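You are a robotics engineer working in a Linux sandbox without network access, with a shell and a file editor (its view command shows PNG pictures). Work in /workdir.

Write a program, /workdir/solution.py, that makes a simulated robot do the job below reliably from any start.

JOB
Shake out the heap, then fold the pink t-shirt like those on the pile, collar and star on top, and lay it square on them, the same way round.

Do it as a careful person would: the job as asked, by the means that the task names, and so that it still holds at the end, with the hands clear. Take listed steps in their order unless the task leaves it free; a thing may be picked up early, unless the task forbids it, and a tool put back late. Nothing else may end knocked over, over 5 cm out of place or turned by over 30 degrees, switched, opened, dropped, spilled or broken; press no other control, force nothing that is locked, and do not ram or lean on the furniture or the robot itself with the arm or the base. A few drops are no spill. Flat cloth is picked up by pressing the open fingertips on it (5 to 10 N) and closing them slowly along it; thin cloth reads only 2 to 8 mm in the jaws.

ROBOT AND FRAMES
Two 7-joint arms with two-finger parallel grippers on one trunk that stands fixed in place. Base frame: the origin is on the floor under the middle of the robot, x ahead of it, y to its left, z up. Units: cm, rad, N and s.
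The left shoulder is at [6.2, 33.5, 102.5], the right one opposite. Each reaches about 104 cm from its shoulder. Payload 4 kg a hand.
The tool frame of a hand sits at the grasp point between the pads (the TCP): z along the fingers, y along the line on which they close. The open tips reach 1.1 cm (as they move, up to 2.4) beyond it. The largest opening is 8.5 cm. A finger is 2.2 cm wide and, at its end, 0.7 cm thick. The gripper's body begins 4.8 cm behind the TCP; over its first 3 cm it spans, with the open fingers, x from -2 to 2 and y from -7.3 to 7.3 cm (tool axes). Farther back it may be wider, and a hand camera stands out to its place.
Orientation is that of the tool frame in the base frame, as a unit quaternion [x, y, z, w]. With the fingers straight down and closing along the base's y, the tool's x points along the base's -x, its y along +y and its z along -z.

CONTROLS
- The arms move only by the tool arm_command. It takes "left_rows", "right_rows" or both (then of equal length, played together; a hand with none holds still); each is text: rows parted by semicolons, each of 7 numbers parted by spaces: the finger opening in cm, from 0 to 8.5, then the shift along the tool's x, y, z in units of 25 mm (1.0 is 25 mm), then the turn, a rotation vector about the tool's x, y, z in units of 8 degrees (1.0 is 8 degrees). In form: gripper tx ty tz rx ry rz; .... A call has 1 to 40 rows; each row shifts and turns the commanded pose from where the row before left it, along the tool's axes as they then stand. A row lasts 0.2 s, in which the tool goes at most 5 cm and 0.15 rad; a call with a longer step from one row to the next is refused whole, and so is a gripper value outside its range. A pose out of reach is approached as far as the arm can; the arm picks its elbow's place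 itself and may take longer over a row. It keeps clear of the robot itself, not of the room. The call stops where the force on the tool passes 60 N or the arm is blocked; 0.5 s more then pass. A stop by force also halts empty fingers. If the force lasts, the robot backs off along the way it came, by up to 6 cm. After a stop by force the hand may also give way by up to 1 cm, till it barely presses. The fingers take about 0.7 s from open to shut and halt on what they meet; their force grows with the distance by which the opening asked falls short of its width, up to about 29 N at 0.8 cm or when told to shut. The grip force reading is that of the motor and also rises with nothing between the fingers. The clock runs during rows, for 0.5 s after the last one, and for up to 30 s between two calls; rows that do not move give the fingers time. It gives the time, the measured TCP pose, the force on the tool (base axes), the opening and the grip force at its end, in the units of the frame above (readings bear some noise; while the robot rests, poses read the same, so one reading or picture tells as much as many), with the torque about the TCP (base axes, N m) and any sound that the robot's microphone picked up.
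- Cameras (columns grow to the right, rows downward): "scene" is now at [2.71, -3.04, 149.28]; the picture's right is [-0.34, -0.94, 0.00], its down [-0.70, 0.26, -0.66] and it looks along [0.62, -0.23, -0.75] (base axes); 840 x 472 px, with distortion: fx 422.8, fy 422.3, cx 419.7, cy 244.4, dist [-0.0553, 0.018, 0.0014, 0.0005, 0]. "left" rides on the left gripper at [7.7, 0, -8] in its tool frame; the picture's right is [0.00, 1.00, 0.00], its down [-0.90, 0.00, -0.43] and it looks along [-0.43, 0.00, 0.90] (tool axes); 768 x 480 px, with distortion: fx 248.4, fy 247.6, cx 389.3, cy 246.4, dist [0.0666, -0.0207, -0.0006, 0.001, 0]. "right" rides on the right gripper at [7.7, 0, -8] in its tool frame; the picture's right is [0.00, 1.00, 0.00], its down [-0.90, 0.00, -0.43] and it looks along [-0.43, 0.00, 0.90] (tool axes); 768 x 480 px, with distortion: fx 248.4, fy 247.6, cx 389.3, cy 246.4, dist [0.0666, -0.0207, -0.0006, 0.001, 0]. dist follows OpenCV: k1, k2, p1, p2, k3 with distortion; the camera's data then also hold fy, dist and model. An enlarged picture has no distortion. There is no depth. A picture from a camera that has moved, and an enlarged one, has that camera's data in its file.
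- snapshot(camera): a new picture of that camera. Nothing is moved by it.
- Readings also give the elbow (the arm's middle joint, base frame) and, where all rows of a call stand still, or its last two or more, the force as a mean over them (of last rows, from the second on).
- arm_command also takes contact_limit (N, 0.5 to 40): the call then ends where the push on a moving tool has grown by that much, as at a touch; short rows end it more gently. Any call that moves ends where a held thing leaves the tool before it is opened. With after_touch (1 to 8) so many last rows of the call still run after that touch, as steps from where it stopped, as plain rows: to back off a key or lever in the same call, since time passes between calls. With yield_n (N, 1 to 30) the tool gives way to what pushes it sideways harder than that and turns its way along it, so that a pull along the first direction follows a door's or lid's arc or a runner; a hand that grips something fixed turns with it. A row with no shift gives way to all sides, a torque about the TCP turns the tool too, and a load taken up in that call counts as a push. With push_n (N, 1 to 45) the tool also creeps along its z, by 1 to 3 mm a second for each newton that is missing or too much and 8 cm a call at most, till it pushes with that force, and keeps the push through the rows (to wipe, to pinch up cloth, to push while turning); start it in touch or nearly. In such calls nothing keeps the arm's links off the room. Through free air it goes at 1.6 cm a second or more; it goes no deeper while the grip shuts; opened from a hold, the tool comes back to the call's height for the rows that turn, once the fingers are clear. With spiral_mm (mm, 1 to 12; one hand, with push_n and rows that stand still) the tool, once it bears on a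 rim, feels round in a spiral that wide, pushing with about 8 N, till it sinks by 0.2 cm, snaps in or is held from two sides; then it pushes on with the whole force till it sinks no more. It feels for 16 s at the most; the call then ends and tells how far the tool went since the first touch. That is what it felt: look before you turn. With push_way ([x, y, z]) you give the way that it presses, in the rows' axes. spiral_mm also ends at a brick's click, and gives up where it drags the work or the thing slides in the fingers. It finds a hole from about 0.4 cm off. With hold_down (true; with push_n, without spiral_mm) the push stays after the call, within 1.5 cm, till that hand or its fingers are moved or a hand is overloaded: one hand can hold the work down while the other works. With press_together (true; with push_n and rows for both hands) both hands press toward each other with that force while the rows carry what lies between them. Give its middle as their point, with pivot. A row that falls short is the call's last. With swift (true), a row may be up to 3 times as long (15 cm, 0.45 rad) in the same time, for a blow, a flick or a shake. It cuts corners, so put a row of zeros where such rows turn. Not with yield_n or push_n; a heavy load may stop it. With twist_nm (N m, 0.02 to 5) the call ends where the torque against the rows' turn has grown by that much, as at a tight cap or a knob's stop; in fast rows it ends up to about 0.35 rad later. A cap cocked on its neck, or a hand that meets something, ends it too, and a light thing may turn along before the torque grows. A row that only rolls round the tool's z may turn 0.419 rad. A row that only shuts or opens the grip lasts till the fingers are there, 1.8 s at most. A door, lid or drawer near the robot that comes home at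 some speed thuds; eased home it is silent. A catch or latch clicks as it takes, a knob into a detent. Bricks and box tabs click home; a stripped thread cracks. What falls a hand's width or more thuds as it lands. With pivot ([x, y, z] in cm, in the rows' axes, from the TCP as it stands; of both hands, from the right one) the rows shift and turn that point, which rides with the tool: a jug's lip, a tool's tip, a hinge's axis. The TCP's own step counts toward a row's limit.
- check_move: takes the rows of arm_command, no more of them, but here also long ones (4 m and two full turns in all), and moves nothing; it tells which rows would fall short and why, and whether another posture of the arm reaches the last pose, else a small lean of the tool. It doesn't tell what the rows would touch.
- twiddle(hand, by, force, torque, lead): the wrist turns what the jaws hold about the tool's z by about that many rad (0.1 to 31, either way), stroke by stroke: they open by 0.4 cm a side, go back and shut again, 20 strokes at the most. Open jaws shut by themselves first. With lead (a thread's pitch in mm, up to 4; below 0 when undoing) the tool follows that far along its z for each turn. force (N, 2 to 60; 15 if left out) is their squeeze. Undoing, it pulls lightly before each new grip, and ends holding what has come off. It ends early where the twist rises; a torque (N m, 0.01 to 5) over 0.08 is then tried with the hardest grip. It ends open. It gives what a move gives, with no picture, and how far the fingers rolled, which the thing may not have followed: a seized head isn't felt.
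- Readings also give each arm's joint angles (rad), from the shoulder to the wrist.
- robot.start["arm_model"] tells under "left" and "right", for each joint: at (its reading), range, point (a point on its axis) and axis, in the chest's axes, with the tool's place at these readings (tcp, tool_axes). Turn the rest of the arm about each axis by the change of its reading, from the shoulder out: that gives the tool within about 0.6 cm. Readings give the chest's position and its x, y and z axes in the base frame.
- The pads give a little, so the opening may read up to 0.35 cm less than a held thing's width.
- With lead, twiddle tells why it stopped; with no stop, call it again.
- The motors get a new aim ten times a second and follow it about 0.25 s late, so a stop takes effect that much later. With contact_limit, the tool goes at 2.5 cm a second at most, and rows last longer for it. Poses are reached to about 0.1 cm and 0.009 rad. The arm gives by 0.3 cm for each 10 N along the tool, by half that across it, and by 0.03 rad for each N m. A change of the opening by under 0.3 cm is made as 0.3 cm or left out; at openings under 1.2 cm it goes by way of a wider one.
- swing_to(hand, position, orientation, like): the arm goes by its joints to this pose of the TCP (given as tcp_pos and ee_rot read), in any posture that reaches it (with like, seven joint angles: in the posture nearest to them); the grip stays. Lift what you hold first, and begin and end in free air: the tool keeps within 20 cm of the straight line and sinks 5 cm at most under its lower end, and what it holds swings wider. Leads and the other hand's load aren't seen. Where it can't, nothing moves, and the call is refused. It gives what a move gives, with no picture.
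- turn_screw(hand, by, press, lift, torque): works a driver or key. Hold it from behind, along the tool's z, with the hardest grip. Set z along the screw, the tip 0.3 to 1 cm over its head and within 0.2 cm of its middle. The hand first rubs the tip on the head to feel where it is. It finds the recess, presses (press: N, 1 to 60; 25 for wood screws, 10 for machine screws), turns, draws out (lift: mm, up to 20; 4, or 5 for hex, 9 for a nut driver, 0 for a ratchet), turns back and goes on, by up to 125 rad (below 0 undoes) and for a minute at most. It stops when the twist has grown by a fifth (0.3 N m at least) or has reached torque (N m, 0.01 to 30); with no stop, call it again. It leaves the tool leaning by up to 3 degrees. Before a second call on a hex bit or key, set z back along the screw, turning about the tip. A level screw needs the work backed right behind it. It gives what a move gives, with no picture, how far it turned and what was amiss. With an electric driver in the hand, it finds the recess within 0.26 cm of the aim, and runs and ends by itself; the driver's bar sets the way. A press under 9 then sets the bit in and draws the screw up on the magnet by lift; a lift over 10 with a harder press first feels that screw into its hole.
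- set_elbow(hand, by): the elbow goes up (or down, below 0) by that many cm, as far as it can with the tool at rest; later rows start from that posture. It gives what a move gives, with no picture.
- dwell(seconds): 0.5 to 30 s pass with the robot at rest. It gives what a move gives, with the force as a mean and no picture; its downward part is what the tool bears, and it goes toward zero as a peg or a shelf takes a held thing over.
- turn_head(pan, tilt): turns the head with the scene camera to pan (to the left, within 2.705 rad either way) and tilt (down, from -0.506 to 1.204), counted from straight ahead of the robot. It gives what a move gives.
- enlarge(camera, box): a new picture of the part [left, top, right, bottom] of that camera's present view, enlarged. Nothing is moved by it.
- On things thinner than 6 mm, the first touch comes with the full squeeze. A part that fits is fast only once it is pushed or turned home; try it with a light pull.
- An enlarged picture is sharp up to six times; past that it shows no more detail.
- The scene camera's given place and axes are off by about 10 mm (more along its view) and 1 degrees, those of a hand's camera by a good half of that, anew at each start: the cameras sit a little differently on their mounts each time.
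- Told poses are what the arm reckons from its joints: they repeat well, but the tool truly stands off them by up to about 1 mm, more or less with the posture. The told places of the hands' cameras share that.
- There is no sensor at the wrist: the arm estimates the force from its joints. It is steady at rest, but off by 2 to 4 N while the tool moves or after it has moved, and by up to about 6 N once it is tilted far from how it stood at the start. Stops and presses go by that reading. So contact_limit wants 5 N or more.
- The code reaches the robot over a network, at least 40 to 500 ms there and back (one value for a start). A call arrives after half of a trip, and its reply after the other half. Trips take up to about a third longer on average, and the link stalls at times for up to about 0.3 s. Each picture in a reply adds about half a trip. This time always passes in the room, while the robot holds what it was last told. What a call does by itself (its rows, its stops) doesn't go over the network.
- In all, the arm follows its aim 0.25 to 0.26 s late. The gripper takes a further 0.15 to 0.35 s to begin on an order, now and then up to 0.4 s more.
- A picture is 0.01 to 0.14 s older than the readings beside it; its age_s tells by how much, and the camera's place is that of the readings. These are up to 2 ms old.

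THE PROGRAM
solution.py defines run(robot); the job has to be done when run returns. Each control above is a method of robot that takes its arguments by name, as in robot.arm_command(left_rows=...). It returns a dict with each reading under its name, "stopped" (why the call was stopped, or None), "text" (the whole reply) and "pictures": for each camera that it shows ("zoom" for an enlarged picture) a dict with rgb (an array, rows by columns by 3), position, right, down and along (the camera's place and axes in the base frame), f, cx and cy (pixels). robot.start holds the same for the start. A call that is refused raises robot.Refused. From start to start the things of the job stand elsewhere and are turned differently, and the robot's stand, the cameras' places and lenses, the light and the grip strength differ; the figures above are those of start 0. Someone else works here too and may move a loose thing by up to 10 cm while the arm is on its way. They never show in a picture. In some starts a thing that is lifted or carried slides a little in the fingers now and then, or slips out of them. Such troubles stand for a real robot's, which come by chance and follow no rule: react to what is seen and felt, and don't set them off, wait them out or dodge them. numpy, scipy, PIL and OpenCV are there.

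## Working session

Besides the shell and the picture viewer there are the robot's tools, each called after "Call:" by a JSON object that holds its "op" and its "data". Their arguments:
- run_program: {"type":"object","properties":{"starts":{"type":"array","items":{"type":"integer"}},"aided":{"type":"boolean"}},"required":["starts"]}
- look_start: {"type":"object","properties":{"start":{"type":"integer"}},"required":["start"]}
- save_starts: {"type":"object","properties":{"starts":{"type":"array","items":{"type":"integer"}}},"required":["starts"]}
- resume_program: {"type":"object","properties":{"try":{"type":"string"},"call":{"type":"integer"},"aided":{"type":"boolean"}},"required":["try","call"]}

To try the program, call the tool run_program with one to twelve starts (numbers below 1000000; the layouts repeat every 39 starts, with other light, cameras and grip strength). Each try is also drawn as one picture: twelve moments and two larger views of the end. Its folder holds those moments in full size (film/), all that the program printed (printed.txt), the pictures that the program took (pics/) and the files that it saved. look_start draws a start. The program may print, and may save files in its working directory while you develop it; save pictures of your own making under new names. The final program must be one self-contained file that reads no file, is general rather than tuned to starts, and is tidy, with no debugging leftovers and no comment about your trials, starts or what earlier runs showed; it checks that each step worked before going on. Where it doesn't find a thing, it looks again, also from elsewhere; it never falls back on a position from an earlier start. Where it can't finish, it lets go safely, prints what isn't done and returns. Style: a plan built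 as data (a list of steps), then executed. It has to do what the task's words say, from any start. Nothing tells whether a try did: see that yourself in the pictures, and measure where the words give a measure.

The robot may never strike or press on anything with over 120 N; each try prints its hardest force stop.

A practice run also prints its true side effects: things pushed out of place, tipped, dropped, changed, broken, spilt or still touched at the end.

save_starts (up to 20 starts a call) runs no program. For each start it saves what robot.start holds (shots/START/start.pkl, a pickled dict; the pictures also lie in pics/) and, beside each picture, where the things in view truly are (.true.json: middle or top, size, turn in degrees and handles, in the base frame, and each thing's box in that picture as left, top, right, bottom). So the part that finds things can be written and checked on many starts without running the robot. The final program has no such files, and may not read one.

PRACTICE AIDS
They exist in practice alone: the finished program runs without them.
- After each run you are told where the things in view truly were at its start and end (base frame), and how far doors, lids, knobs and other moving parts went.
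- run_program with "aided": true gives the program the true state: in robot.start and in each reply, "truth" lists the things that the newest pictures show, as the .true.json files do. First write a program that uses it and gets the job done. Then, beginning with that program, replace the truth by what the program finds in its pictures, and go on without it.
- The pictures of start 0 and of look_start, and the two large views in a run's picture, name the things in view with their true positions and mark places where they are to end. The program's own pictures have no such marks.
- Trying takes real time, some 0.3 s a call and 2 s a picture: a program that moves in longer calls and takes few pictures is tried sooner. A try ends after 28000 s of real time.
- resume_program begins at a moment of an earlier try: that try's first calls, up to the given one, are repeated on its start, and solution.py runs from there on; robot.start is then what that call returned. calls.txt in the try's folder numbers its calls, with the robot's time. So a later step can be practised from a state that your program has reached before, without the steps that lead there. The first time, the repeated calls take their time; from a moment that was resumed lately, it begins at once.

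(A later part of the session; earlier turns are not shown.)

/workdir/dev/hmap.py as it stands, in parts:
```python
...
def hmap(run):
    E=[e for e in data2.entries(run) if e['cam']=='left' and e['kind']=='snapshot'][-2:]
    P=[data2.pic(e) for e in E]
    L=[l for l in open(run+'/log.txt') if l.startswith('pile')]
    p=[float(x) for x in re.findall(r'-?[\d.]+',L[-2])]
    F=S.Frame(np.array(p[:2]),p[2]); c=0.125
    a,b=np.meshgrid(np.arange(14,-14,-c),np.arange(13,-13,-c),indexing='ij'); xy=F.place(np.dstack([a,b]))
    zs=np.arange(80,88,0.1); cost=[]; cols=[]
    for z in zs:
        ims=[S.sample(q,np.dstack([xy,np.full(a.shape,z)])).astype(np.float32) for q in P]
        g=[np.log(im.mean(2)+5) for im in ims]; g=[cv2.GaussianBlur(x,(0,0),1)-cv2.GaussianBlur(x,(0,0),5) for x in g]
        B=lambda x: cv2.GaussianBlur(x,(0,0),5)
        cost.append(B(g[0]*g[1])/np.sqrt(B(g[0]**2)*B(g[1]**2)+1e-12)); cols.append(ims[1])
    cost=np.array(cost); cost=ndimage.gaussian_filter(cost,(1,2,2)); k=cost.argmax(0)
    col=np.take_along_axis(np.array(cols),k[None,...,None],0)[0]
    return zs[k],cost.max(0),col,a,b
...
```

Call:
{"op": "run_program", "data": {"starts": [95,96,97,98,99,100,101,102,103,104,105,106]}}

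```text
start 95: the program ran to its end; ended at 259 s after 112 calls; force stops 0; side effects: none; picture: runs/025_start95/film.png
truly, at the start (base frame, cm): pink t-shirt middle [62.9, -25.4, 79.8], its own corners (two of the hem, then the upper outer ends) [[63.7, -18.9, 77.2], [55.6, -23.2, 77.2], [53.4, -26.6, 77.1], [70.3, -19.8, 77.1]], the middle of its top edge [62.5, -35.6, 77.2], 20% lying open; green towel middle [66.1, -65.9, 79.7], its own corners [[68.4, -59.2, 77.3], [55.0, -66.3, 77.3], [56.1, -64.7, 81.3], [81.4, -66.7, 80.4]], 23% lying open; dust extractor switch middle [73.1, -54.0, 79.9], turned to -18.0 degrees (shut -18.0, open 18.0); folded pink t-shirt middle [65.7, 27.9, 80.1], turned -89.0 degrees; worn gel swatch middle [84.2, -40.5, 84.7], turned -90.0 degrees; folded pink t-shirt middle [65.6, 28.2, 78.0], turned -91.0 degrees; dust extractor drawer middle [81.1, -40.5, 78.9], slid to -0.0 (shut 0.0, open 16.0); dust filter middle [82.2, -40.5, 79.8], turned -90.0 degrees; dust extractor middle [84.2, -43.5, 80.7], turned -90.0 degrees
truly, at the end (base frame, cm): pink t-shirt middle [64.4, 28.0, 82.5], its own corners (two of the hem, then the upper outer ends) [[73.3, 31.5, 82.0], [71.6, 21.1, 82.9], [72.6, 24.5, 82.4], [68.2, 28.5, 82.6]], the middle of its top edge [75.9, 29.6, 81.3], 27% lying open; folded pink t-shirt middle [65.7, 27.9, 80.1], turned -89.0 degrees; folded pink t-shirt middle [65.6, 28.2, 78.0], turned -91.0 degrees; dust extractor switch middle [73.1, -54.0, 79.9], turned to -18.0 degrees (shut -18.0, open 18.0); make-up mirror middle [88.2, 40.5, 99.5], turned -90.0 degrees; green towel middle [66.1, -65.9, 79.7], its own corners [[68.4, -59.2, 77.3], [55.0, -66.3, 77.3], [56.1, -64.7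, 81.3], [81.4, -66.7, 80.4]], 23% lying open; worn gel swatch middle [84.2, -40.5, 84.7], turned -90.0 degrees
truly, parts that move: dust extractor switch turns from -18 (shut) to 18 (open) degrees: -18 at the start, -18 to -18 on the way, -18 at the end; dust extractor drawer slides from 0 (shut) to 160 (open) mm: -0 at the start, -0 to -0 on the way, -0 at the end; make-up mirror switch turns from -18 (shut) to 18 (open) degrees: -18 at the start, -18 to -18 on the way, -18 at the end; nail cupboard right door turns from 0 (shut) to 100 (open) degrees: 0 at the start, 0 to 0 on the way, 0 at the end

start 96: the program ran to its end; ended at 274 s after 116 calls; force stops 0; side effects: none; picture: runs/025_start96/film.png
truly, at the start (base frame, cm): pink t-shirt middle [64.4, -26.6, 79.7], its own corners (two of the hem, then the upper outer ends) [[65.4, -26.1, 77.1], [59.5, -25.7, 77.1], [55.5, -25.2, 77.2], [73.5, -27.4, 77.1]], the middle of its top edge [56.3, -19.6, 77.3], 24% lying open; green towel middle [66.1, -65.9, 79.7], its own corners [[68.4, -59.2, 77.3], [55.0, -66.3, 77.3], [56.1, -64.7, 81.3], [81.4, -66.7, 80.5]], 23% lying open; dust extractor switch middle [73.1, -54.0, 79.9], turned to -18.0 degrees (shut -18.0, open 18.0)
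truly, at the end (base frame, cm): pink t-shirt middle [63.9, 34.2, 82.4], its own corners (two of the hem, then the upper outer ends) [[73.0, 35.6, 81.3], [72.3, 30.0, 81.8], [65.2, 38.8, 82.7], [69.8, 34.5, 82.8]], the middle of its top edge [75.9, 34.3, 81.3], 28% lying open; folded pink t-shirt middle [66.5, 33.8, 80.1], turned -86.0 degrees; folded pink t-shirt middle [66.5, 34.3, 78.0], turned -89.0 degrees; dust extractor switch middle [73.1, -54.0, 79.9], turned to -18.0 degrees (shut -18.0, open 18.0); make-up mirror middle [88.2, 40.5, 99.5], turned -90.0 degrees; green towel middle [66.1, -65.9, 79.7], its own corners [[68.4, -59.2, 77.3], [55.0, -66.3, 77.3], [56.1, -64.7, 81.3], [81.4, -66.7, 80.5]], 23% lying open; worn gel swatch middle [84.2, -40.5, 84.7], turned -90.0 degrees
truly, parts that move: dust extractor switch turns from -18 (shut) to 18 (open) degrees: -18 at the start, -18 to -18 on the way, -18 at the end; dust extractor drawer slides from 0 (shut) to 160 (open) mm: -0 at the start, -0 to -0 on the way, 0 at the end; make-up mirror switch turns from -18 (shut) to 18 (open) degrees: -18 at the start, -18 to -18 on the way, -18 at the end; nail cupboard right door turns from 0 (shut) to 100 (open) degrees: 0 at the start, 0 to 0 on the way, 0 at the end; nail drill switch slides from 0 (shut) to 12 (open) mm: -0 at the start, -0 to -0 on the way, -0 at the end; nail cupboard left door turns from 0 (shut) to 100 (open) degrees: 0 at the start, 0 to 0 on the way, 0 at the end; wax heater dial turns from 0 (shut) to 180 (open) degrees: 0 at the start, 0 to 0 on the way, 0 at the end

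start 97: the program ran to its end; ended at 279 s after 112 calls; force stops 0; side effects: none; picture: runs/025_start97/film.png
truly, at the start (base frame, cm): pink t-shirt middle [62.0, -27.4, 79.8], its own corners (two of the hem, then the upper outer ends) [[58.8, -33.1, 77.2], [67.9, -32.4, 77.2], [71.3, -30.1, 77.1], [53.0, -29.7, 77.1]], the middle of its top edge [66.5, -18.2, 77.2], 20% lying open; folded pink t-shirt middle [67.0, 29.0, 80.1], turned -89.0 degrees; folded pink t-shirt middle [66.8, 29.2, 78.0], turned -92.0 degrees; dust extractor switch middle [73.1, -54.0, 79.9], turned to -18.0 degrees (shut -18.0, open 18.0); green towel middle [66.1, -66.0, 79.7], its own corners [[68.4, -59.3, 77.3], [55.0, -66.3, 77.3], [56.0, -64.8, 81.3], [81.4, -66.7, 80.4]], 23% lying open
truly, at the end (base frame, cm): pink t-shirt middle [65.2, 29.3, 82.3], its own corners (two of the hem, then the upper outer ends) [[73.0, 34.6, 81.9], [72.5, 24.8, 82.8], [67.3, 26.0, 81.7], [66.5, 32.5, 81.9]], the middle of its top edge [77.4, 28.7, 81.3], 30% lying open; folded pink t-shirt middle [67.0, 29.0, 80.1], turned -89.0 degrees; folded pink t-shirt middle [66.8, 29.2, 78.0], turned -92.0 degrees; dust extractor switch middle [73.1, -54.0, 79.9], turned to -18.0 degrees (shut -18.0, open 18.0); make-up mirror middle [88.2, 40.5, 99.5], turned -90.0 degrees; green towel middle [66.1, -66.0, 79.7], its own corners [[68.4, -59.3, 77.3], [55.0, -66.3, 77.3], [56.0, -64.8, 81.3], [81.4, -66.7, 80.4]], 23% lying open; worn gel swatch middle [84.2, -40.5, 84.7], turned -90.0 degrees
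truly, parts that move: dust extractor switch turns from -18 (shut) to 18 (open) degrees: -18 at the start, -18 to -18 on the way, -18 at the end; dust extractor drawer slides from 0 (shut) to 160 (open) mm: -0 at the start, -0 to -0 on the way, -0 at the end; make-up mirror switch turns from -18 (shut) to 18 (open) degrees: -18 at the start, -18 to -18 on the way, -18 at the end; nail cupboard right door turns from 0 (shut) to 100 (open) degrees: 0 at the start, 0 to 0 on the way, 0 at the end; nail drill switch slides from 0 (shut) to 12 (open) mm: -0 at the start, -0 to -0 on the way, -0 at the end

start 98: the program ran to its end; ended at 297 s after 114 calls; force stops 0; side effects: none; picture: runs/025_start98/film.png
truly, at the start (base frame, cm): pink t-shirt middle [63.3, -25.6, 79.8], its own corners (two of the hem, then the upper outer ends) [[66.4, -19.9, 77.2], [57.3, -20.8, 77.2], [54.0, -23.2, 77.1], [72.3, -23.0, 77.1]], the middle of its top edge [59.1, -34.9, 77.2], 21% lying open
truly, at the end (base frame, cm): pink t-shirt middle [64.8, 31.3, 82.4], its own corners (two of the hem, then the upper outer ends) [[72.5, 36.5, 81.9], [73.6, 29.0, 81.8], [65.8, 30.1, 81.6], [69.2, 33.5, 82.4]], the middle of its top edge [76.8, 33.2, 81.3], 29% lying open; folded pink t-shirt middle [66.5, 30.8, 80.1], turned -84.0 degrees; folded pink t-shirt middle [66.6, 31.5, 78.0], turned -87.0 degrees; dust extractor switch middle [73.1, -54.0, 79.9], turned to -18.0 degrees (shut -18.0, open 18.0); green towel middle [66.1, -66.0, 79.7], its own corners [[68.4, -59.3, 77.3], [55.0, -66.3, 77.3], [56.0, -64.8, 81.3], [81.4, -66.7, 80.4]], 23% lying open; make-up mirror middle [88.2, 40.5, 99.5], turned -90.0 degrees; worn gel swatch middle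 [84.2, -40.5, 84.7], turned -90.0 degrees
truly, parts that move: dust extractor switch turns from -18 (shut) to 18 (open) degrees: -18 at the start, -18 to -18 on the way, -18 at the end; dust extractor drawer slides from 0 (shut) to 160 (open) mm: -0 at the start, -0 to -0 on the way, -0 at the end; make-up mirror switch turns from -18 (shut) to 18 (open) degrees: -18 at the start, -18 to -18 on the way, -18 at the end; nail cupboard right door turns from 0 (shut) to 100 (open) degrees: 0 at the start, 0 to 0 on the way, 0 at the end

start 99: the program ran to its end; ended at 419 s after 155 calls; force stops 0; side effects: none; picture: runs/025_start99/film.png
truly, at the start (base frame, cm): pink t-shirt middle [62.3, -28.2, 79.7], its own corners (two of the hem, then the upper outer ends) [[62.6, -29.2, 77.1], [64.1, -23.6, 77.1], [65.2, -19.7, 77.2], [59.8, -37.0, 77.1]], the middle of its top edge [70.6, -21.4, 77.3], 24% lying open; folded pink t-shirt middle [67.1, 31.8, 80.1], turned -95.0 degrees; green towel middle [66.1, -66.0, 79.7], its own corners [[68.4, -59.3, 77.3], [55.0, -66.3, 77.3], [56.0, -64.8, 81.3], [81.4, -66.7, 80.5]], 23% lying open; dust extractor switch middle [73.1, -54.0, 79.9], turned to -18.0 degrees (shut -18.0, open 18.0); folded pink t-shirt middle [67.0, 31.6, 78.0], turned -98.0 degrees
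truly, at the end (base frame, cm): pink t-shirt middle [64.9, 32.4, 82.4], its own corners (two of the hem, then the upper outer ends) [[72.2, 37.4, 82.2], [70.9, 24.2, 82.3], [69.9, 35.0, 82.8], [71.0, 33.5, 82.3]], the middle of its top edge [77.5, 31.3, 81.3], 31% lying open; folded pink t-shirt middle [67.1, 31.8, 80.1], turned -95.0 degrees; folded pink t-shirt middle [67.0, 31.6, 78.0], turned -98.0 degrees; dust extractor switch middle [73.1, -54.0, 79.9], turned to -18.0 degrees (shut -18.0, open 18.0); make-up mirror middle [88.2, 40.5, 99.5], turned -90.0 degrees; green towel middle [66.1, -66.0, 79.7], its own corners [[68.4, -59.3, 77.3], [55.0, -66.3, 77.3], [56.0, -64.8, 81.3], [81.4, -66.7, 80.5]], 23% lying open; worn gel swatch middle [84.2, -40.5, 84.7], turned -90.0 degrees
truly, parts that move: dust extractor switch turns from -18 (shut) to 18 (open) degrees: -18 at the start, -18 to -18 on the way, -18 at the end; dust extractor drawer slides from 0 (shut) to 160 (open) mm: -0 at the start, -0 to -0 on the way, -0 at the end; make-up mirror switch turns from -18 (shut) to 18 (open) degrees: -18 at the start, -18 to -18 on the way, -18 at the end; nail cupboard right door turns from 0 (shut) to 100 (open) degrees: 0 at the start, 0 to 0 on the way, 0 at the end; nail drill switch slides from 0 (shut) to 12 (open) mm: -0 at the start, -0 to -0 on the way, -0 at the end; wax heater dial turns from 0 (shut) to 180 (open) degrees: 0 at the start, 0 to 0 on the way, 0 at the end
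Setback: an arm stopped on its way, or the cloth slipped
Setback: an arm stopped on its way, or the cloth slipped
Setback: a hand has no cloth in it

start 100: the program ran to its end; ended at 326 s after 123 calls; force stops 0; side effects: none; picture: runs/025_start100/film.png
truly, at the start (base frame, cm): pink t-shirt middle [62.7, -24.8, 79.7], its own corners (two of the hem, then the upper outer ends) [[62.2, -23.9, 77.1], [62.0, -29.7, 77.1], [61.8, -33.7, 77.2], [63.1, -15.6, 77.1]], the middle of its top edge [56.1, -33.3, 77.3], 24% lying open; green towel middle [66.1, -65.9, 79.7], its own corners [[68.4, -59.2, 77.3], [55.0, -66.3, 77.3], [56.1, -64.7, 81.3], [81.4, -66.7, 80.5]], 23% lying open; dust extractor switch middle [73.1, -54.0, 79.9], turned to -18.0 degrees (shut -18.0, open 18.0)
truly, at the end (base frame, cm): pink t-shirt middle [65.2, 29.7, 82.4], its own corners (two of the hem, then the upper outer ends) [[74.1, 33.8, 82.0], [74.5, 25.3, 82.5], [70.6, 30.2, 82.9], [68.4, 33.4, 82.1]], the middle of its top edge [75.9, 31.2, 81.4], 28% lying open; folded pink t-shirt middle [67.6, 29.4, 80.1], turned -81.0 degrees; folded pink t-shirt middle [67.6, 30.3, 78.0], turned -84.0 degrees; dust extractor switch middle [73.1, -54.0, 79.9], turned to -18.0 degrees (shut -18.0, open 18.0); make-up mirror middle [88.2, 40.5, 99.5], turned -90.0 degrees; green towel middle [66.1, -65.9, 79.7], its own corners [[68.4, -59.2, 77.3], [55.0, -66.3, 77.3], [56.1, -64.7, 81.3], [81.4, -66.7, 80.5]], 23% lying open; worn gel swatch middle [84.2, -40.5, 84.7], turned -90.0 degrees
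truly, parts that move: dust extractor switch turns from -18 (shut) to 18 (open) degrees: -18 at the start, -18 to -18 on the way, -18 at the end; dust extractor drawer slides from 0 (shut) to 160 (open) mm: -0 at the start, -0 to -0 on the way, -0 at the end; make-up mirror switch turns from -18 (shut) to 18 (open) degrees: -18 at the start, -18 to -18 on the way, -18 at the end; nail cupboard right door turns from 0 (shut) to 100 (open) degrees: 0 at the start, 0 to 0 on the way, 0 at the end; nail drill switch slides from 0 (shut) to 12 (open) mm: -0 at the start, -0 to -0 on the way, -0 at the end
Setback: a hand has no cloth in it

start 101: the program ran to its end; ended at 419 s after 160 calls; force stops 0; side effects: none; picture: runs/025_start101/film.png
truly, at the start (base frame, cm): pink t-shirt middle [61.4, -27.6, 79.7], its own corners (two of the hem, then the upper outer ends) [[61.0, -28.6, 77.1], [65.6, -25.0, 77.1], [68.8, -22.7, 77.2], [54.0, -33.1, 77.1]], the middle of its top edge [72.1, -27.3, 77.3], 24% lying open; dust extractor switch middle [73.1, -54.0, 79.9], turned to -18.0 degrees (shut -18.0, open 18.0); green towel middle [66.1, -66.0, 79.7], its own corners [[68.4, -59.3, 77.3], [55.0, -66.3, 77.3], [56.0, -64.8, 81.3], [81.4, -66.7, 80.5]], 23% lying open
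truly, at the end (base frame, cm): pink t-shirt middle [64.9, 36.2, 82.5], its own corners (two of the hem, then the upper outer ends) [[73.6, 38.5, 82.0], [73.4, 31.8, 82.2], [71.5, 33.0, 83.2], [66.6, 42.2, 82.3]], the middle of its top edge [76.7, 35.4, 81.3], 29% lying open; folded pink t-shirt middle [67.1, 35.9, 80.1], turned -97.0 degrees; folded pink t-shirt middle [66.9, 35.6, 78.0], turned -100.0 degrees; dust extractor switch middle [73.1, -54.0, 79.9], turned to -18.0 degrees (shut -18.0, open 18.0); make-up mirror middle [88.2, 40.5, 99.5], turned -90.0 degrees; green towel middle [66.1, -66.0, 79.7], its own corners [[68.4, -59.3, 77.3], [55.0, -66.3, 77.3], [56.0, -64.8, 81.3], [81.4, -66.7, 80.5]], 23% lying open; worn gel swatch middle [84.2, -40.5, 84.7], turned -90.0 degrees
truly, parts that move: dust extractor switch turns from -18 (shut) to 18 (open) degrees: -18 at the start, -18 to -18 on the way, -18 at the end; dust extractor drawer slides from 0 (shut) to 160 (open) mm: -0 at the start, -0 to -0 on the way, -0 at the end; make-up mirror switch turns from -18 (shut) to 18 (open) degrees: -18 at the start, -18 to -18 on the way, -18 at the end; nail cupboard right door turns from 0 (shut) to 100 (open) degrees: 0 at the start, 0 to 0 on the way, 0 at the end; wax heater dial turns from 0 (shut) to 180 (open) degrees: 0 at the start, 0 to 0 on the way, 0 at the end; nail cupboard left door turns from 0 (shut) to 100 (open) degrees: 0 at the start, 0 to 0 on the way, 0 at the end
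Setback: a hand has no cloth in it

start 102: the program ran to its end; ended at 573 s after 249 calls; force stops 0; side effects: none; picture: runs/025_start102/film.png
truly, at the start (base frame, cm): pink t-shirt middle [62.8, -28.2, 79.7], its own corners (two of the hem, then the upper outer ends) [[63.3, -29.2, 77.1], [63.3, -23.3, 77.1], [63.4, -19.3, 77.2], [62.5, -37.4, 77.1]], the middle of its top edge [69.1, -19.6, 77.3], 25% lying open; green towel middle [66.1, -66.0, 79.7], its own corners [[68.4, -59.3, 77.3], [55.0, -66.3, 77.3], [56.0, -64.8, 81.3], [81.4, -66.7, 80.5]], 23% lying open; dust extractor switch middle [73.1, -54.0, 79.9], turned to -18.0 degrees (shut -18.0, open 18.0)
truly, at the end (base frame, cm): pink t-shirt middle [63.6, 25.9, 82.6], its own corners (two of the hem, then the upper outer ends) [[73.1, 28.8, 81.8], [70.5, 19.3, 81.7], [65.5, 26.8, 82.2], [67.6, 27.9, 82.8]], the middle of its top edge [75.3, 25.0, 81.3], 27% lying open; folded pink t-shirt middle [66.4, 26.0, 80.1], turned -92.0 degrees; folded pink t-shirt middle [66.2, 26.2, 78.0], turned -94.0 degrees; dust extractor switch middle [73.1, -54.0, 79.9], turned to -18.0 degrees (shut -18.0, open 18.0); make-up mirror middle [88.2, 40.5, 99.5], turned -90.0 degrees; green towel middle [66.1, -66.0, 79.7], its own corners [[68.4, -59.3, 77.3], [55.0, -66.3, 77.3], [56.0, -64.8, 81.3], [81.4, -66.7, 80.5]], 23% lying open; worn gel swatch middle [84.2, -40.5, 84.7], turned -90.0 degrees
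truly, parts that move: dust extractor switch turns from -18 (shut) to 18 (open) degrees: -18 at the start, -18 to -18 on the way, -18 at the end; dust extractor drawer slides from 0 (shut) to 160 (open) mm: -0 at the start, -0 to -0 on the way, -0 at the end; make-up mirror switch turns from -18 (shut) to 18 (open) degrees: -18 at the start, -18 to -18 on the way, -18 at the end; nail cupboard right door turns from 0 (shut) to 100 (open) degrees: 0 at the start, 0 to 0 on the way, 0 at the end; nail drill switch slides from 0 (shut) to 12 (open) mm: -0 at the start, -0 to -0 on the way, -0 at the end
Setback: the shirt does not lie neatly on the pile
Setback: a hand has no cloth in it

start 103: the program ran to its end; ended at 322 s after 126 calls; force stops 0; side effects: none; picture: runs/025_start103/film.png
truly, at the start (base frame, cm): pink t-shirt middle [61.3, -27.5, 79.7], its own corners (two of the hem, then the upper outer ends) [[60.8, -28.4, 77.1], [65.7, -25.3, 77.1], [69.2, -23.3, 77.2], [53.4, -32.2, 77.1]], the middle of its top edge [72.0, -28.3, 77.3], 24% lying open; dust extractor switch middle [73.1, -54.0, 79.9], turned to -18.0 degrees (shut -18.0, open 18.0); green towel middle [66.1, -66.0, 79.7], its own corners [[68.4, -59.3, 77.3], [55.0, -66.3, 77.3], [56.0, -64.8, 81.3], [81.4, -66.7, 80.5]], 23% lying open; folded pink t-shirt middle [64.9, 28.7, 80.1], turned -89.0 degrees
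truly, at the end (base frame, cm): pink t-shirt middle [63.5, 29.4, 82.4], its own corners (two of the hem, then the upper outer ends) [[71.7, 34.8, 81.7], [72.2, 23.9, 81.6], [70.7, 25.1, 82.8], [66.0, 33.7, 82.1]], the middle of its top edge [75.0, 31.2, 81.3], 29% lying open; folded pink t-shirt middle [64.9, 28.7, 80.1], turned -89.0 degrees; folded pink t-shirt middle [64.8, 29.0, 78.0], turned -91.0 degrees; dust extractor switch middle [73.1, -54.0, 79.9], turned to -18.0 degrees (shut -18.0, open 18.0); make-up mirror middle [88.2, 40.5, 99.5], turned -90.0 degrees; green towel middle [66.1, -66.0, 79.7], its own corners [[68.4, -59.3, 77.3], [55.0, -66.3, 77.3], [56.0, -64.8, 81.3], [81.4, -66.7, 80.5]], 23% lying open; worn gel swatch middle [84.2, -40.5, 84.7], turned -90.0 degrees
truly, parts that move: dust extractor switch turns from -18 (shut) to 18 (open) degrees: -18 at the start, -18 to -18 on the way, -18 at the end; dust extractor drawer slides from 0 (shut) to 160 (open) mm: -0 at the start, -0 to -0 on the way, -0 at the end; make-up mirror switch turns from -18 (shut) to 18 (open) degrees: -18 at the start, -18 to -18 on the way, -18 at the end; nail cupboard right door turns from 0 (shut) to 100 (open) degrees: 0 at the start, 0 to 0 on the way, 0 at the end; nail drill switch slides from 0 (shut) to 12 (open) mm: -0 at the start, -0 to -0 on the way, -0 at the end

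start 104: the program ran to its end; ended at 295 s after 121 calls; force stops 0; side effects: none; picture: runs/025_start104/film.png
truly, at the start (base frame, cm): pink t-shirt middle [61.9, -28.0, 79.7], its own corners (two of the hem, then the upper outer ends) [[61.9, -29.1, 77.1], [64.8, -24.1, 77.1], [67.0, -20.7, 77.2], [57.1, -35.8, 77.1]], the middle of its top edge [71.7, -23.8, 77.3], 24% lying open; green towel middle [66.1, -66.0, 79.7], its own corners [[68.4, -59.3, 77.3], [55.0, -66.3, 77.3], [56.0, -64.8, 81.3], [81.4, -66.7, 80.5]], 23% lying open; dust extractor switch middle [73.1, -54.0, 79.9], turned to -18.0 degrees (shut -18.0, open 18.0)
truly, at the end (base frame, cm): pink t-shirt middle [65.7, 27.6, 82.4], its own corners (two of the hem, then the upper outer ends) [[73.3, 34.9, 82.4], [73.5, 24.7, 82.0], [69.6, 32.1, 82.5], [66.8, 28.5, 81.7]], the middle of its top edge [77.9, 27.0, 81.3], 29% lying open; folded pink t-shirt middle [67.5, 27.1, 80.1], turned -90.0 degrees; folded pink t-shirt middle [67.3, 27.4, 78.0], turned -93.0 degrees; dust extractor switch middle [73.1, -54.0, 79.9], turned to -18.0 degrees (shut -18.0, open 18.0); green towel middle [66.1, -66.0, 79.7], its own corners [[68.4, -59.3, 77.3], [55.0, -66.3, 77.3], [56.0, -64.8, 81.3], [81.4, -66.7, 80.5]], 23% lying open; make-up mirror middle [88.2, 40.5, 99.5], turned -90.0 degrees; worn gel swatch middle [84.2, -40.5, 84.7], turned -90.0 degrees
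truly, parts that move: dust extractor switch turns from -18 (shut) to 18 (open) degrees: -18 at the start, -18 to -18 on the way, -18 at the end; dust extractor drawer slides from 0 (shut) to 160 (open) mm: -0 at the start, -0 to -0 on the way, -0 at the end; make-up mirror switch turns from -18 (shut) to 18 (open) degrees: -18 at the start, -18 to -18 on the way, -18 at the end; nail cupboard right door turns from 0 (shut) to 100 (open) degrees: 0 at the start, 0 to 0 on the way, 0 at the end; nail drill switch slides from 0 (shut) to 12 (open) mm: -0 at the start, -0 to -0 on the way, -0 at the end
Setback: a hand has no cloth in it

start 105: the program ran to its end; ended at 327 s after 127 calls; force stops 0; side effects: none; picture: runs/025_start105/film.png
truly, at the start (base frame, cm): pink t-shirt middle [63.6, -25.1, 79.7], its own corners (two of the hem, then the upper outer ends) [[63.8, -24.1, 77.1], [60.3, -28.8, 77.1], [57.8, -31.9, 77.2], [69.2, -17.9, 77.1]], the middle of its top edge [53.4, -28.3, 77.3], 24% lying open; green towel middle [66.1, -66.0, 79.7], its own corners [[68.4, -59.3, 77.3], [55.0, -66.3, 77.3], [56.0, -64.8, 81.3], [81.4, -66.7, 80.5]], 23% lying open; dust extractor switch middle [73.1, -54.0, 79.9], turned to -18.0 degrees (shut -18.0, open 18.0); worn gel swatch middle [84.2, -40.5, 84.7], turned -90.0 degrees; dust extractor drawer middle [81.1, -40.5, 78.9], slid to -0.0 (shut 0.0, open 16.0); dust filter middle [82.2, -40.5, 79.8], turned -90.0 degrees; dust extractor middle [84.2, -43.5, 80.7], turned -90.0 degrees; nail drill switch middle [85.4, -71.5, 87.0], slid to -0.0 (shut 0.0, open 1.2); blank swatch middle [60.2, -88.5, 77.7], turned -90.0 degrees
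truly, at the end (base frame, cm): pink t-shirt middle [64.5, 36.1, 82.5], its own corners (two of the hem, then the upper outer ends) [[73.4, 41.0, 81.5], [73.0, 32.3, 81.8], [66.9, 41.4, 83.3], [68.4, 37.1, 82.3]], the middle of its top edge [76.0, 36.1, 81.3], 27% lying open; folded pink t-shirt middle [66.9, 35.9, 80.1], turned -91.0 degrees; folded pink t-shirt middle [66.7, 36.0, 78.0], turned -94.0 degrees; dust extractor switch middle [73.1, -54.0, 79.9], turned to -18.0 degrees (shut -18.0, open 18.0); green towel middle [66.1, -66.0, 79.7], its own corners [[68.4, -59.3, 77.3], [55.0, -66.3, 77.3], [56.0, -64.8, 81.3], [81.4, -66.7, 80.5]], 23% lying open; make-up mirror middle [88.2, 40.5, 99.5], turned -90.0 degrees; worn gel swatch middle [84.2, -40.5, 84.7], turned -90.0 degrees
truly, parts that move: dust extractor switch turns from -18 (shut) to 18 (open) degrees: -18 at the start, -18 to -18 on the way, -18 at the end; dust extractor drawer slides from 0 (shut) to 160 (open) mm: -0 at the start, -0 to -0 on the way, -0 at the end; nail drill switch slides from 0 (shut) to 12 (open) mm: -0 at the start, -0 to -0 on the way, -0 at the end; make-up mirror switch turns from -18 (shut) to 18 (open) degrees: -18 at the start, -18 to -18 on the way, -18 at the end; nail cupboard right door turns from 0 (shut) to 100 (open) degrees: 0 at the start, 0 to 0 on the way, 0 at the end; wax heater dial turns from 0 (shut) to 180 (open) degrees: 0 at the start, 0 to 0 on the way, 0 at the end; nail cupboard left door turns from 0 (shut) to 100 (open) degrees: 0 at the start, 0 to 0 on the way, 0 at the end
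Setback: a hand has no cloth in it

start 106: the program ran to its end; ended at 316 s after 123 calls; force stops 0; side effects: none; picture: runs/025_start106/film.png
truly, at the start (base frame, cm): pink t-shirt middle [62.8, -25.4, 79.8], its own corners (two of the hem, then the upper outer ends) [[62.4, -18.9, 77.2], [55.1, -24.5, 77.2], [53.5, -28.2, 77.1], [69.1, -18.6, 77.1]], the middle of its top edge [64.0, -35.6, 77.2], 21% lying open; green towel middle [66.1, -66.0, 79.7], its own corners [[68.4, -59.3, 77.3], [55.0, -66.3, 77.3], [56.0, -64.8, 81.3], [81.4, -66.7, 80.4]], 23% lying open; dust extractor switch middle [73.1, -54.0, 79.9], turned to -18.0 degrees (shut -18.0, open 18.0)
truly, at the end (base frame, cm): pink t-shirt middle [65.7, 31.5, 82.4], its own corners (two of the hem, then the upper outer ends) [[73.0, 37.1, 81.6], [74.0, 29.7, 81.8], [73.3, 31.5, 82.3], [67.5, 40.4, 81.9]], the middle of its top edge [77.4, 33.7, 81.3], 29% lying open; folded pink t-shirt middle [67.3, 32.0, 80.1], turned -79.0 degrees; folded pink t-shirt middle [67.2, 32.9, 78.0], turned -82.0 degrees; dust extractor switch middle [73.1, -54.0, 79.9], turned to -18.0 degrees (shut -18.0, open 18.0); green towel middle [66.1, -66.0, 79.7], its own corners [[68.4, -59.3, 77.3], [55.0, -66.3, 77.3], [56.0, -64.8, 81.3], [81.4, -66.7, 80.4]], 23% lying open; make-up mirror middle [88.2, 40.5, 99.5], turned -90.0 degrees; worn gel swatch middle [84.2, -40.5, 84.7], turned -90.0 degrees
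truly, parts that move: dust extractor switch turns from -18 (shut) to 18 (open) degrees: -18 at the start, -18 to -18 on the way, -18 at the end; dust extractor drawer slides from 0 (shut) to 160 (open) mm: -0 at the start, -0 to -0 on the way, -0 at the end; make-up mirror switch turns from -18 (shut) to 18 (open) degrees: -18 at the start, -18 to -18 on the way, -18 at the end; nail cupboard right door turns from 0 (shut) to 100 (open) degrees: 0 at the start, 0 to 0 on the way, 0 at the end; wax heater dial turns from 0 (shut) to 180 (open) degrees: 0 at the start, 0 to 0 on the way, 0 at the end
Setback: a hand has no cloth in it
Setback: a hand has no cloth in it
```

```bash
cd /workdir; grep -E "NEAT|POST|STACKED" runs/025_start*/log.txt | sed 's/runs\/025_start//; s/\/log.txt//'; cat dev/hmap.py; cat dev/v_fin.py
```

```text
100:NEAT? rise 3.77 edges 1.07 size -0.9 0.8 sticks 0.15 star [0.03, 0.16] centre [-0.48, 0.27] turn -0.84
100:STACKED True
100:POST spread 1.5
100:NEAT? rise 3.42 edges 0.91 size -0.2 0.7 sticks 0.29 star [-0.44, 0.35] centre [-0.71, 0.27] turn -0.62
100:POST pat
100:NEAT? rise 3.11 edges 1.02 size -0.1 1.2 sticks 0.2 star [-0.53, 0.36] centre [-0.77, 0.32] turn -0.53
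101:NEAT? rise 3.92 edges 0.98 size -0.2 -0.1 sticks 0.41 star [0.45, -0.42] centre [-0.53, -0.07] turn 2.13
101:STACKED True
101:POST spread 2.0
101:NEAT? rise 3.42 edges 1.48 size 0.3 0.4 sticks 0.11 star [-0.04, -0.27] centre [-0.94, 0.05] turn 2.47
101:POST pat
101:NEAT? rise 3.36 edges 1.43 size 0.3 0.4 sticks 0.14 star [-0.03, -0.3] centre [-0.88, 0.03] turn 2.55
102:NEAT? rise 3.49 edges 1.99 size 0.8 1.2 sticks 0.09 star [1.85, 0.28] centre [-0.08, -0.68] turn -3.74
102:STACKED False
102:POST spread 1.5
102:NEAT? rise 3.06 edges 1.94 size 1.4 1.4 sticks 0.23 star [1.23, 0.4] centre [-0.37, -0.61] turn -3.21
102:POST pat
102:NEAT? rise 2.83 edges 2.17 size 1.6 1.7 sticks 0.24 star [1.14, 0.33] centre [-0.4, -0.65] turn -3.37
102:NEAT? rise 4.5 edges 1.04 size -0.5 -1.4 sticks 0.4 star [1.05, -0.32] centre [-0.64, -0.33] turn -0.08
102:STACKED True
102:POST spread 1.5
102:NEAT? rise 3.68 edges 1.07 size 0.2 -0.7 sticks 0.28 star [0.51, -0.02] centre [-0.88, -0.17] turn -0.62
102:POST pat
102:NEAT? rise 3.45 edges 1.25 size 0.4 -0.7 sticks 0.25 star [0.51, -0.16] centre [-0.92, -0.23] turn -0.79
103:NEAT? rise 3.16 edges 1.2 size 0.3 0.5 sticks 0.26 star [1.08, 0.69] centre [-0.21, 0.67] turn 1.51
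103:STACKED True
103:POST spread 2.0
103:NEAT? rise 3.01 edges 1.31 size 0.6 0.6 sticks 0.52 star [0.97, 0.69] centre [-0.39, 0.76] turn 1.32
103:POST pat
103:NEAT? rise 2.74 edges 1.42 size 0.9 0.6 sticks 0.56 star [0.94, 0.75] centre [-0.26, 0.77] turn 1.81
104:NEAT? rise 3.56 edges 0.64 size 0.6 0.1 sticks 0.45 star [1.31, -0.46] centre [-0.24, 0.33] turn 0.63
104:STACKED True
104:POST spread 1.5
104:NEAT? rise 3.3 edges 1.04 size 1.0 0.3 sticks 0.59 star [1.24, -0.33] centre [-0.41, 0.33] turn 0.81
104:POST pat
104:NEAT? rise 3.46 edges 0.98 size 1.0 0.3 sticks 0.36 star [1.3, -0.38] centre [-0.32, 0.29] turn 1.0
105:NEAT? rise 3.41 edges 1.25 size -0.4 -0.6 sticks 0.47 star [0.42, 0.51] centre [-0.84, 0.09] turn -1.33
105:STACKED True
105:POST spread 2.0
105:NEAT? rise 3.15 edges 1.22 size 0.1 -0.2 sticks 0.25 star [0.03, 0.49] centre [-0.99, 0.17] turn -1.18
105:POST pat
105:NEAT? rise 2.97 edges 1.22 size 0.1 -0.2 sticks 0.38 star [0.06, 0.42] centre [-0.97, 0.1] turn -1.28
106:NEAT? rise 3.25 edges 0.71 size 1.1 0.1 sticks 0.18 star [1.06, -0.71] centre [0.04, -0.46] turn 0.7
106:STACKED True
106:POST spread 1.5
106:NEAT? rise 3.12 edges 0.91 size 0.8 0.2 sticks 0.18 star [0.8, -0.52] centre [-0.35, -0.4] turn 0.95
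106:POST pat
106:NEAT? rise 3.02 edges 0.98 size 1.0 0.1 sticks 0.16 star [0.77, -0.47] centre [-0.3, -0.34] turn 1.15
95:NEAT? rise 3.24 edges 0.62 size 0.3 0.0 sticks 0.36 star [1.44, 0.88] centre [-0.04, 0.36] turn 1.33
95:STACKED True
95:POST spread 2.0
95:NEAT? rise 3.16 edges 0.74 size 0.5 0.2 sticks 0.27 star [1.46, 0.9] centre [-0.07, 0.37] turn 1.44
95:POST pat
95:NEAT? rise 3.02 edges 0.82 size 0.6 0.2 sticks 0.3 star [1.41, 0.92] centre [-0.09, 0.39] turn 1.74
96:NEAT? rise 3.51 edges 1.1 size 0.4 -0.4 sticks 0.38 star [0.19, 0.55] centre [-0.72, 0.48] turn -1.15
96:STACKED True
96:POST spread 1.5
96:NEAT? rise 3.31 edges 1.36 size 0.6 -0.1 sticks 0.67 star [-0.36, 0.66] centre [-1.0, 0.62] turn -0.37
96:POST pat
96:NEAT? rise 3.11 edges 1.44 size 0.6 0.1 sticks 0.53 star [-0.27, 0.63] centre [-1.08, 0.57] turn -0.39
97:NEAT? rise 3.3 edges 0.59 size 0.6 1.0 sticks 0.3 star [1.07, -0.43] centre [0.04, -0.04] turn -0.25
97:STACKED True
97:POST spread 2.0
97:NEAT? rise 2.78 edges 0.99 size 1.0 1.4 sticks 0.08 star [0.55, -0.31] centre [-0.41, 0.05] turn 0.44
97:POST pat
97:NEAT? rise 2.9 edges 0.96 size 0.9 1.3 sticks 0.17 star [0.56, -0.32] centre [-0.39, -0.02] turn 0.73
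98:NEAT? rise 3.39 edges 1.8 size 0.4 0.8 sticks 0.22 star [1.15, -0.12] centre [-0.06, 0.66] turn 3.99
98:STACKED True
98:POST spread 1.5
98:NEAT? rise 2.95 edges 2.07 size 0.5 1.2 sticks 0.09 star [0.97, -0.19] centre [-0.27, 0.69] turn 4.18
98:POST pat
98:NEAT? rise 2.84 edges 1.98 size 0.7 1.1 sticks 0.25 star [1.04, -0.16] centre [-0.18, 0.68] turn 4.03
99:NEAT? rise 3.72 edges 1.26 size 1.1 0.1 sticks 0.6 star [0.95, 0.96] centre [-0.66, 0.35] turn 0.32
99:STACKED True
99:POST spread 2.0
99:NEAT? rise 3.48 edges 1.51 size 1.3 0.1 sticks 0.63 star [0.58, 0.77] centre [-0.72, 0.29] turn -0.85
99:POST pat
99:NEAT? rise 2.91 edges 1.79 size 1.8 0.8 sticks 0.56 star [0.53, 0.73] centre [-0.79, 0.38] turn -0.61
import sys,cv2,glob,re,numpy as np
sys.path.insert(0,'/workdir/dev'); import data2
from geo import load
from cal import fixed
import solution as S
from scipy import ndimage
def hmap(run):
    E=[e for e in data2.entries(run) if e['cam']=='left' and e['kind']=='snapshot'][-2:]
    P=[data2.pic(e) for e in E]
    L=[l for l in open(run+'/log.txt') if l.startswith('pile')]
    p=[float(x) for x in re.findall(r'-?[\d.]+',L[-2])]
    F=S.Frame(np.array(p[:2]),p[2]); c=0.125
    a,b=np.meshgrid(np.arange(14,-14,-c),np.arange(13,-13,-c),indexing='ij'); xy=F.place(np.dstack([a,b]))
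    zs=np.arange(80,88,0.1); cost=[]; cols=[]
    for z in zs:
        ims=[S.sample(q,np.dstack([xy,np.full(a.shape,z)])).astype(np.float32) for q in P]
        g=[np.log(im.mean(2)+5) for im in ims]; g=[cv2.GaussianBlur(x,(0,0),1)-cv2.GaussianBlur(x,(0,0),5) for x in g]
        B=lambda x: cv2.GaussianBlur(x,(0,0),5)
        cost.append(B(g[0]*g[1])/np.sqrt(B(g[0]**2)*B(g[1]**2)+1e-12)); cols.append(ims[1])
    cost=np.array(cost); cost=ndimage.gaussian_filter(cost,(1,2,2)); k=cost.argmax(0)
    col=np.take_along_axis(np.array(cols),k[None,...,None],0)[0]
    return zs[k],cost.max(0),col,a,b
if __name__=='__main__':
    ims=[]
    for run in sorted(sum((glob.glob('/workdir/runs/'+a+'*') for a in sys.argv[1:]),[]),key=lambda r:int(r.split('start')[-1])):
        h,q,col,a,b=hmap(run); h=h-81.2
        inner=(abs(a)<9)&(abs(b)<7.5)&(q>0.4)
        print(run[-2:],'inner pct 5/50/95/99',np.percentile(h[inner],[5,50,95,99]).round(1),'sd',h[inner].std().round(2),'valid',inner.sum()/((abs(a)<9)&(abs(b)<7.5)).sum())
        im=cv2.applyColorMap(np.uint8(np.clip(h/5,0,1)*255),cv2.COLORMAP_TURBO); im[q<0.35]=0
        im=np.hstack([np.uint8(col)[...,::-1],im]); cv2.putText(im,run.split('start')[-1],(4,22),0,.8,(255,255,255),2); ims.append(im)
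    while len(ims)%4: ims.append(np.zeros_like(ims[0]))
    cv2.imwrite('/workdir/view/hmap.png',np.vstack([np.hstack(ims[i:i+4]) for i in range(0,len(ims),4)]))
import sys,cv2,glob,numpy as np
ims=[]
for run in sorted(glob.glob('/workdir/runs/'+sys.argv[1]+'*'),key=lambda r:int(r.split('start')[-1])):
    f=sorted(glob.glob(run+'/pics/*_left.png'))
    a=cv2.resize(cv2.imread(f[-1])[105:315,295:485],(400,440),interpolation=cv2.INTER_CUBIC)
    cv2.putText(a,run.split('start')[-1],(4,22),0,.8,(255,255,255),2); ims.append(a)
while len(ims)%4: ims.append(np.zeros_like(ims[0]))
cv2.imwrite('/workdir/view/fin.png',np.vstack([np.hstack(ims[i:i+4]) for i in range(0,len(ims),4)]))
ims=[]
for run in sorted(glob.glob('/workdir/runs/'+sys.argv[1]+'*'),key=lambda r:int(r.split('start')[-1])):
    f=sorted(glob.glob(run+'/pics/*_zoom.png'))
    if not f: continue
    z=cv2.imread(f[-1]); h,w=z.shape[:2]; a=cv2.resize(z[h//5:h*3//4,w//14:w*7//16],(440,400),interpolation=cv2.INTER_AREA)
    cv2.putText(a,run.split('start')[-1],(4,22),0,.8,(255,255,255),2); ims.append(a)
if ims:
    while len(ims)%4: ims.append(np.zeros_like(ims[0]))
    cv2.imwrite('/workdir/view/fin2.png',np.vstack([np.hstack(ims[i:i+4]) for i in range(0,len(ims),4)]))
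```

```bash
cd /workdir; python dev/summ.py 025; ls runs/025_start96/pics | tail -24
```

```text
100 pTHTH a b c! c d e f
      NEAT? rise 3.77 edges 1.07 size -0.9 0.8 sticks 0.15 star [0.03, 0.16] centre [-0.48, 0.27] turn -0.84
      NEAT? rise 3.42 edges 0.91 size -0.2 0.7 sticks 0.29 star [-0.44, 0.35] centre [-0.71, 0.27] turn -0.62
      NEAT? rise 3.11 edges 1.02 size -0.1 1.2 sticks 0.2 star [-0.53, 0.36] centre [-0.77, 0.32] turn -0.53
101 ppHHHpHTHT a b c d! d e f
      NEAT? rise 3.92 edges 0.98 size -0.2 -0.1 sticks 0.41 star [0.45, -0.42] centre [-0.53, -0.07] turn 2.13
      NEAT? rise 3.42 edges 1.48 size 0.3 0.4 sticks 0.11 star [-0.04, -0.27] centre [-0.94, 0.05] turn 2.47
      NEAT? rise 3.36 edges 1.43 size 0.3 0.4 sticks 0.14 star [-0.03, -0.3] centre [-0.88, 0.03] turn 2.55
102 pT*HT* a b c d e f!(pile moved)<(pile moved)pppHHTH a b c d! d e f
      NEAT? rise 3.49 edges 1.99 size 0.8 1.2 sticks 0.09 star [1.85, 0.28] centre [-0.08, -0.68] turn -3.74
      NEAT? rise 3.06 edges 1.94 size 1.4 1.4 sticks 0.23 star [1.23, 0.4] centre [-0.37, -0.61] turn -3.21
      NEAT? rise 2.83 edges 2.17 size 1.6 1.7 sticks 0.24 star [1.14, 0.33] centre [-0.4, -0.65] turn -3.37
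      NEAT? rise 4.5 edges 1.04 size -0.5 -1.4 sticks 0.4 star [1.05, -0.32] centre [-0.64, -0.33] turn -0.08
      NEAT? rise 3.68 edges 1.07 size 0.2 -0.7 sticks 0.28 star [0.51, -0.02] centre [-0.88, -0.17] turn -0.62
      NEAT? rise 3.45 edges 1.25 size 0.4 -0.7 sticks 0.25 star [0.51, -0.16] centre [-0.92, -0.23] turn -0.79
103 ppHTHT a b c d e f
      NEAT? rise 3.16 edges 1.2 size 0.3 0.5 sticks 0.26 star [1.08, 0.69] centre [-0.21, 0.67] turn 1.51
      NEAT? rise 3.01 edges 1.31 size 0.6 0.6 sticks 0.52 star [0.97, 0.69] centre [-0.39, 0.76] turn 1.32
      NEAT? rise 2.74 edges 1.42 size 0.9 0.6 sticks 0.56 star [0.94, 0.75] centre [-0.26, 0.77] turn 1.81
104 pT*HT a b! b c d e f
      NEAT? rise 3.56 edges 0.64 size 0.6 0.1 sticks 0.45 star [1.31, -0.46] centre [-0.24, 0.33] turn 0.63
      NEAT? rise 3.3 edges 1.04 size 1.0 0.3 sticks 0.59 star [1.24, -0.33] centre [-0.41, 0.33] turn 0.81
      NEAT? rise 3.46 edges 0.98 size 1.0 0.3 sticks 0.36 star [1.3, -0.38] centre [-0.32, 0.29] turn 1.0
105 ppT*TH a b c d! d e f
      NEAT? rise 3.41 edges 1.25 size -0.4 -0.6 sticks 0.47 star [0.42, 0.51] centre [-0.84, 0.09] turn -1.33
      NEAT? rise 3.15 edges 1.22 size 0.1 -0.2 sticks 0.25 star [0.03, 0.49] centre [-0.99, 0.17] turn -1.18
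      NEAT? rise 2.97 edges 1.22 size 0.1 -0.2 sticks 0.38 star [0.06, 0.42] centre [-0.97, 0.1] turn -1.28
106 pH*HT a b c! c d! d e f
      NEAT? rise 3.25 edges 0.71 size 1.1 0.1 sticks 0.18 star [1.06, -0.71] centre [0.04, -0.46] turn 0.7
      NEAT? rise 3.12 edges 0.91 size 0.8 0.2 sticks 0.18 star [0.8, -0.52] centre [-0.35, -0.4] turn 0.95
      NEAT? rise 3.02 edges 0.98 size 1.0 0.1 sticks 0.16 star [0.77, -0.47] centre [-0.3, -0.34] turn 1.15
95 ppT*H a b c d e f
      NEAT? rise 3.24 edges 0.62 size 0.3 0.0 sticks 0.36 star [1.44, 0.88] centre [-0.04, 0.36] turn 1.33
      NEAT? rise 3.16 edges 0.74 size 0.5 0.2 sticks 0.27 star [1.46, 0.9] centre [-0.07, 0.37] turn 1.44
      NEAT? rise 3.02 edges 0.82 size 0.6 0.2 sticks 0.3 star [1.41, 0.92] centre [-0.09, 0.39] turn 1.74
96 pH*HT* a b c d e f
      NEAT? rise 3.51 edges 1.1 size 0.4 -0.4 sticks 0.38 star [0.19, 0.55] centre [-0.72, 0.48] turn -1.15
      NEAT? rise 3.31 edges 1.36 size 0.6 -0.1 sticks 0.67 star [-0.36, 0.66] centre [-1.0, 0.62] turn -0.37
      NEAT? rise 3.11 edges 1.44 size 0.6 0.1 sticks 0.53 star [-0.27, 0.63] centre [-1.08, 0.57] turn -0.39
97 pTHT a b c d e f
      NEAT? rise 3.3 edges 0.59 size 0.6 1.0 sticks 0.3 star [1.07, -0.43] centre [0.04, -0.04] turn -0.25
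      NEAT? rise 2.78 edges 0.99 size 1.0 1.4 sticks 0.08 star [0.55, -0.31] centre [-0.41, 0.05] turn 0.44
      NEAT? rise 2.9 edges 0.96 size 0.9 1.3 sticks 0.17 star [0.56, -0.32] centre [-0.39, -0.02] turn 0.73
98 pH*HT a b c d e f
      NEAT? rise 3.39 edges 1.8 size 0.4 0.8 sticks 0.22 star [1.15, -0.12] centre [-0.06, 0.66] turn 3.99
      NEAT? rise 2.95 edges 2.07 size 0.5 1.2 sticks 0.09 star [0.97, -0.19] centre [-0.27, 0.69] turn 4.18
      NEAT? rise 2.84 edges 1.98 size 0.7 1.1 sticks 0.25 star [1.04, -0.16] centre [-0.18, 0.68] turn 4.03
99 pppH!!ppTHT a b! b c d e f
      NEAT? rise 3.72 edges 1.26 size 1.1 0.1 sticks 0.6 star [0.95, 0.96] centre [-0.66, 0.35] turn 0.32
      NEAT? rise 3.48 edges 1.51 size 1.3 0.1 sticks 0.63 star [0.58, 0.77] centre [-0.72, 0.29] turn -0.85
      NEAT? rise 2.91 edges 1.79 size 1.8 0.8 sticks 0.56 star [0.53, 0.73] centre [-0.79, 0.38] turn -0.61
108_left.json
108_left.png
110_left.json
110_left.png
112_left.json
112_left.png
118_left.json
118_left.png
120_left.json
120_left.png
121_zoom.json
121_zoom.png
128_left.json
128_left.png
130_left.json
130_left.png
131_zoom.json
131_zoom.png
139_left.json
139_left.png
141_left.json
141_left.png
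142_zoom.json
142_zoom.png
```

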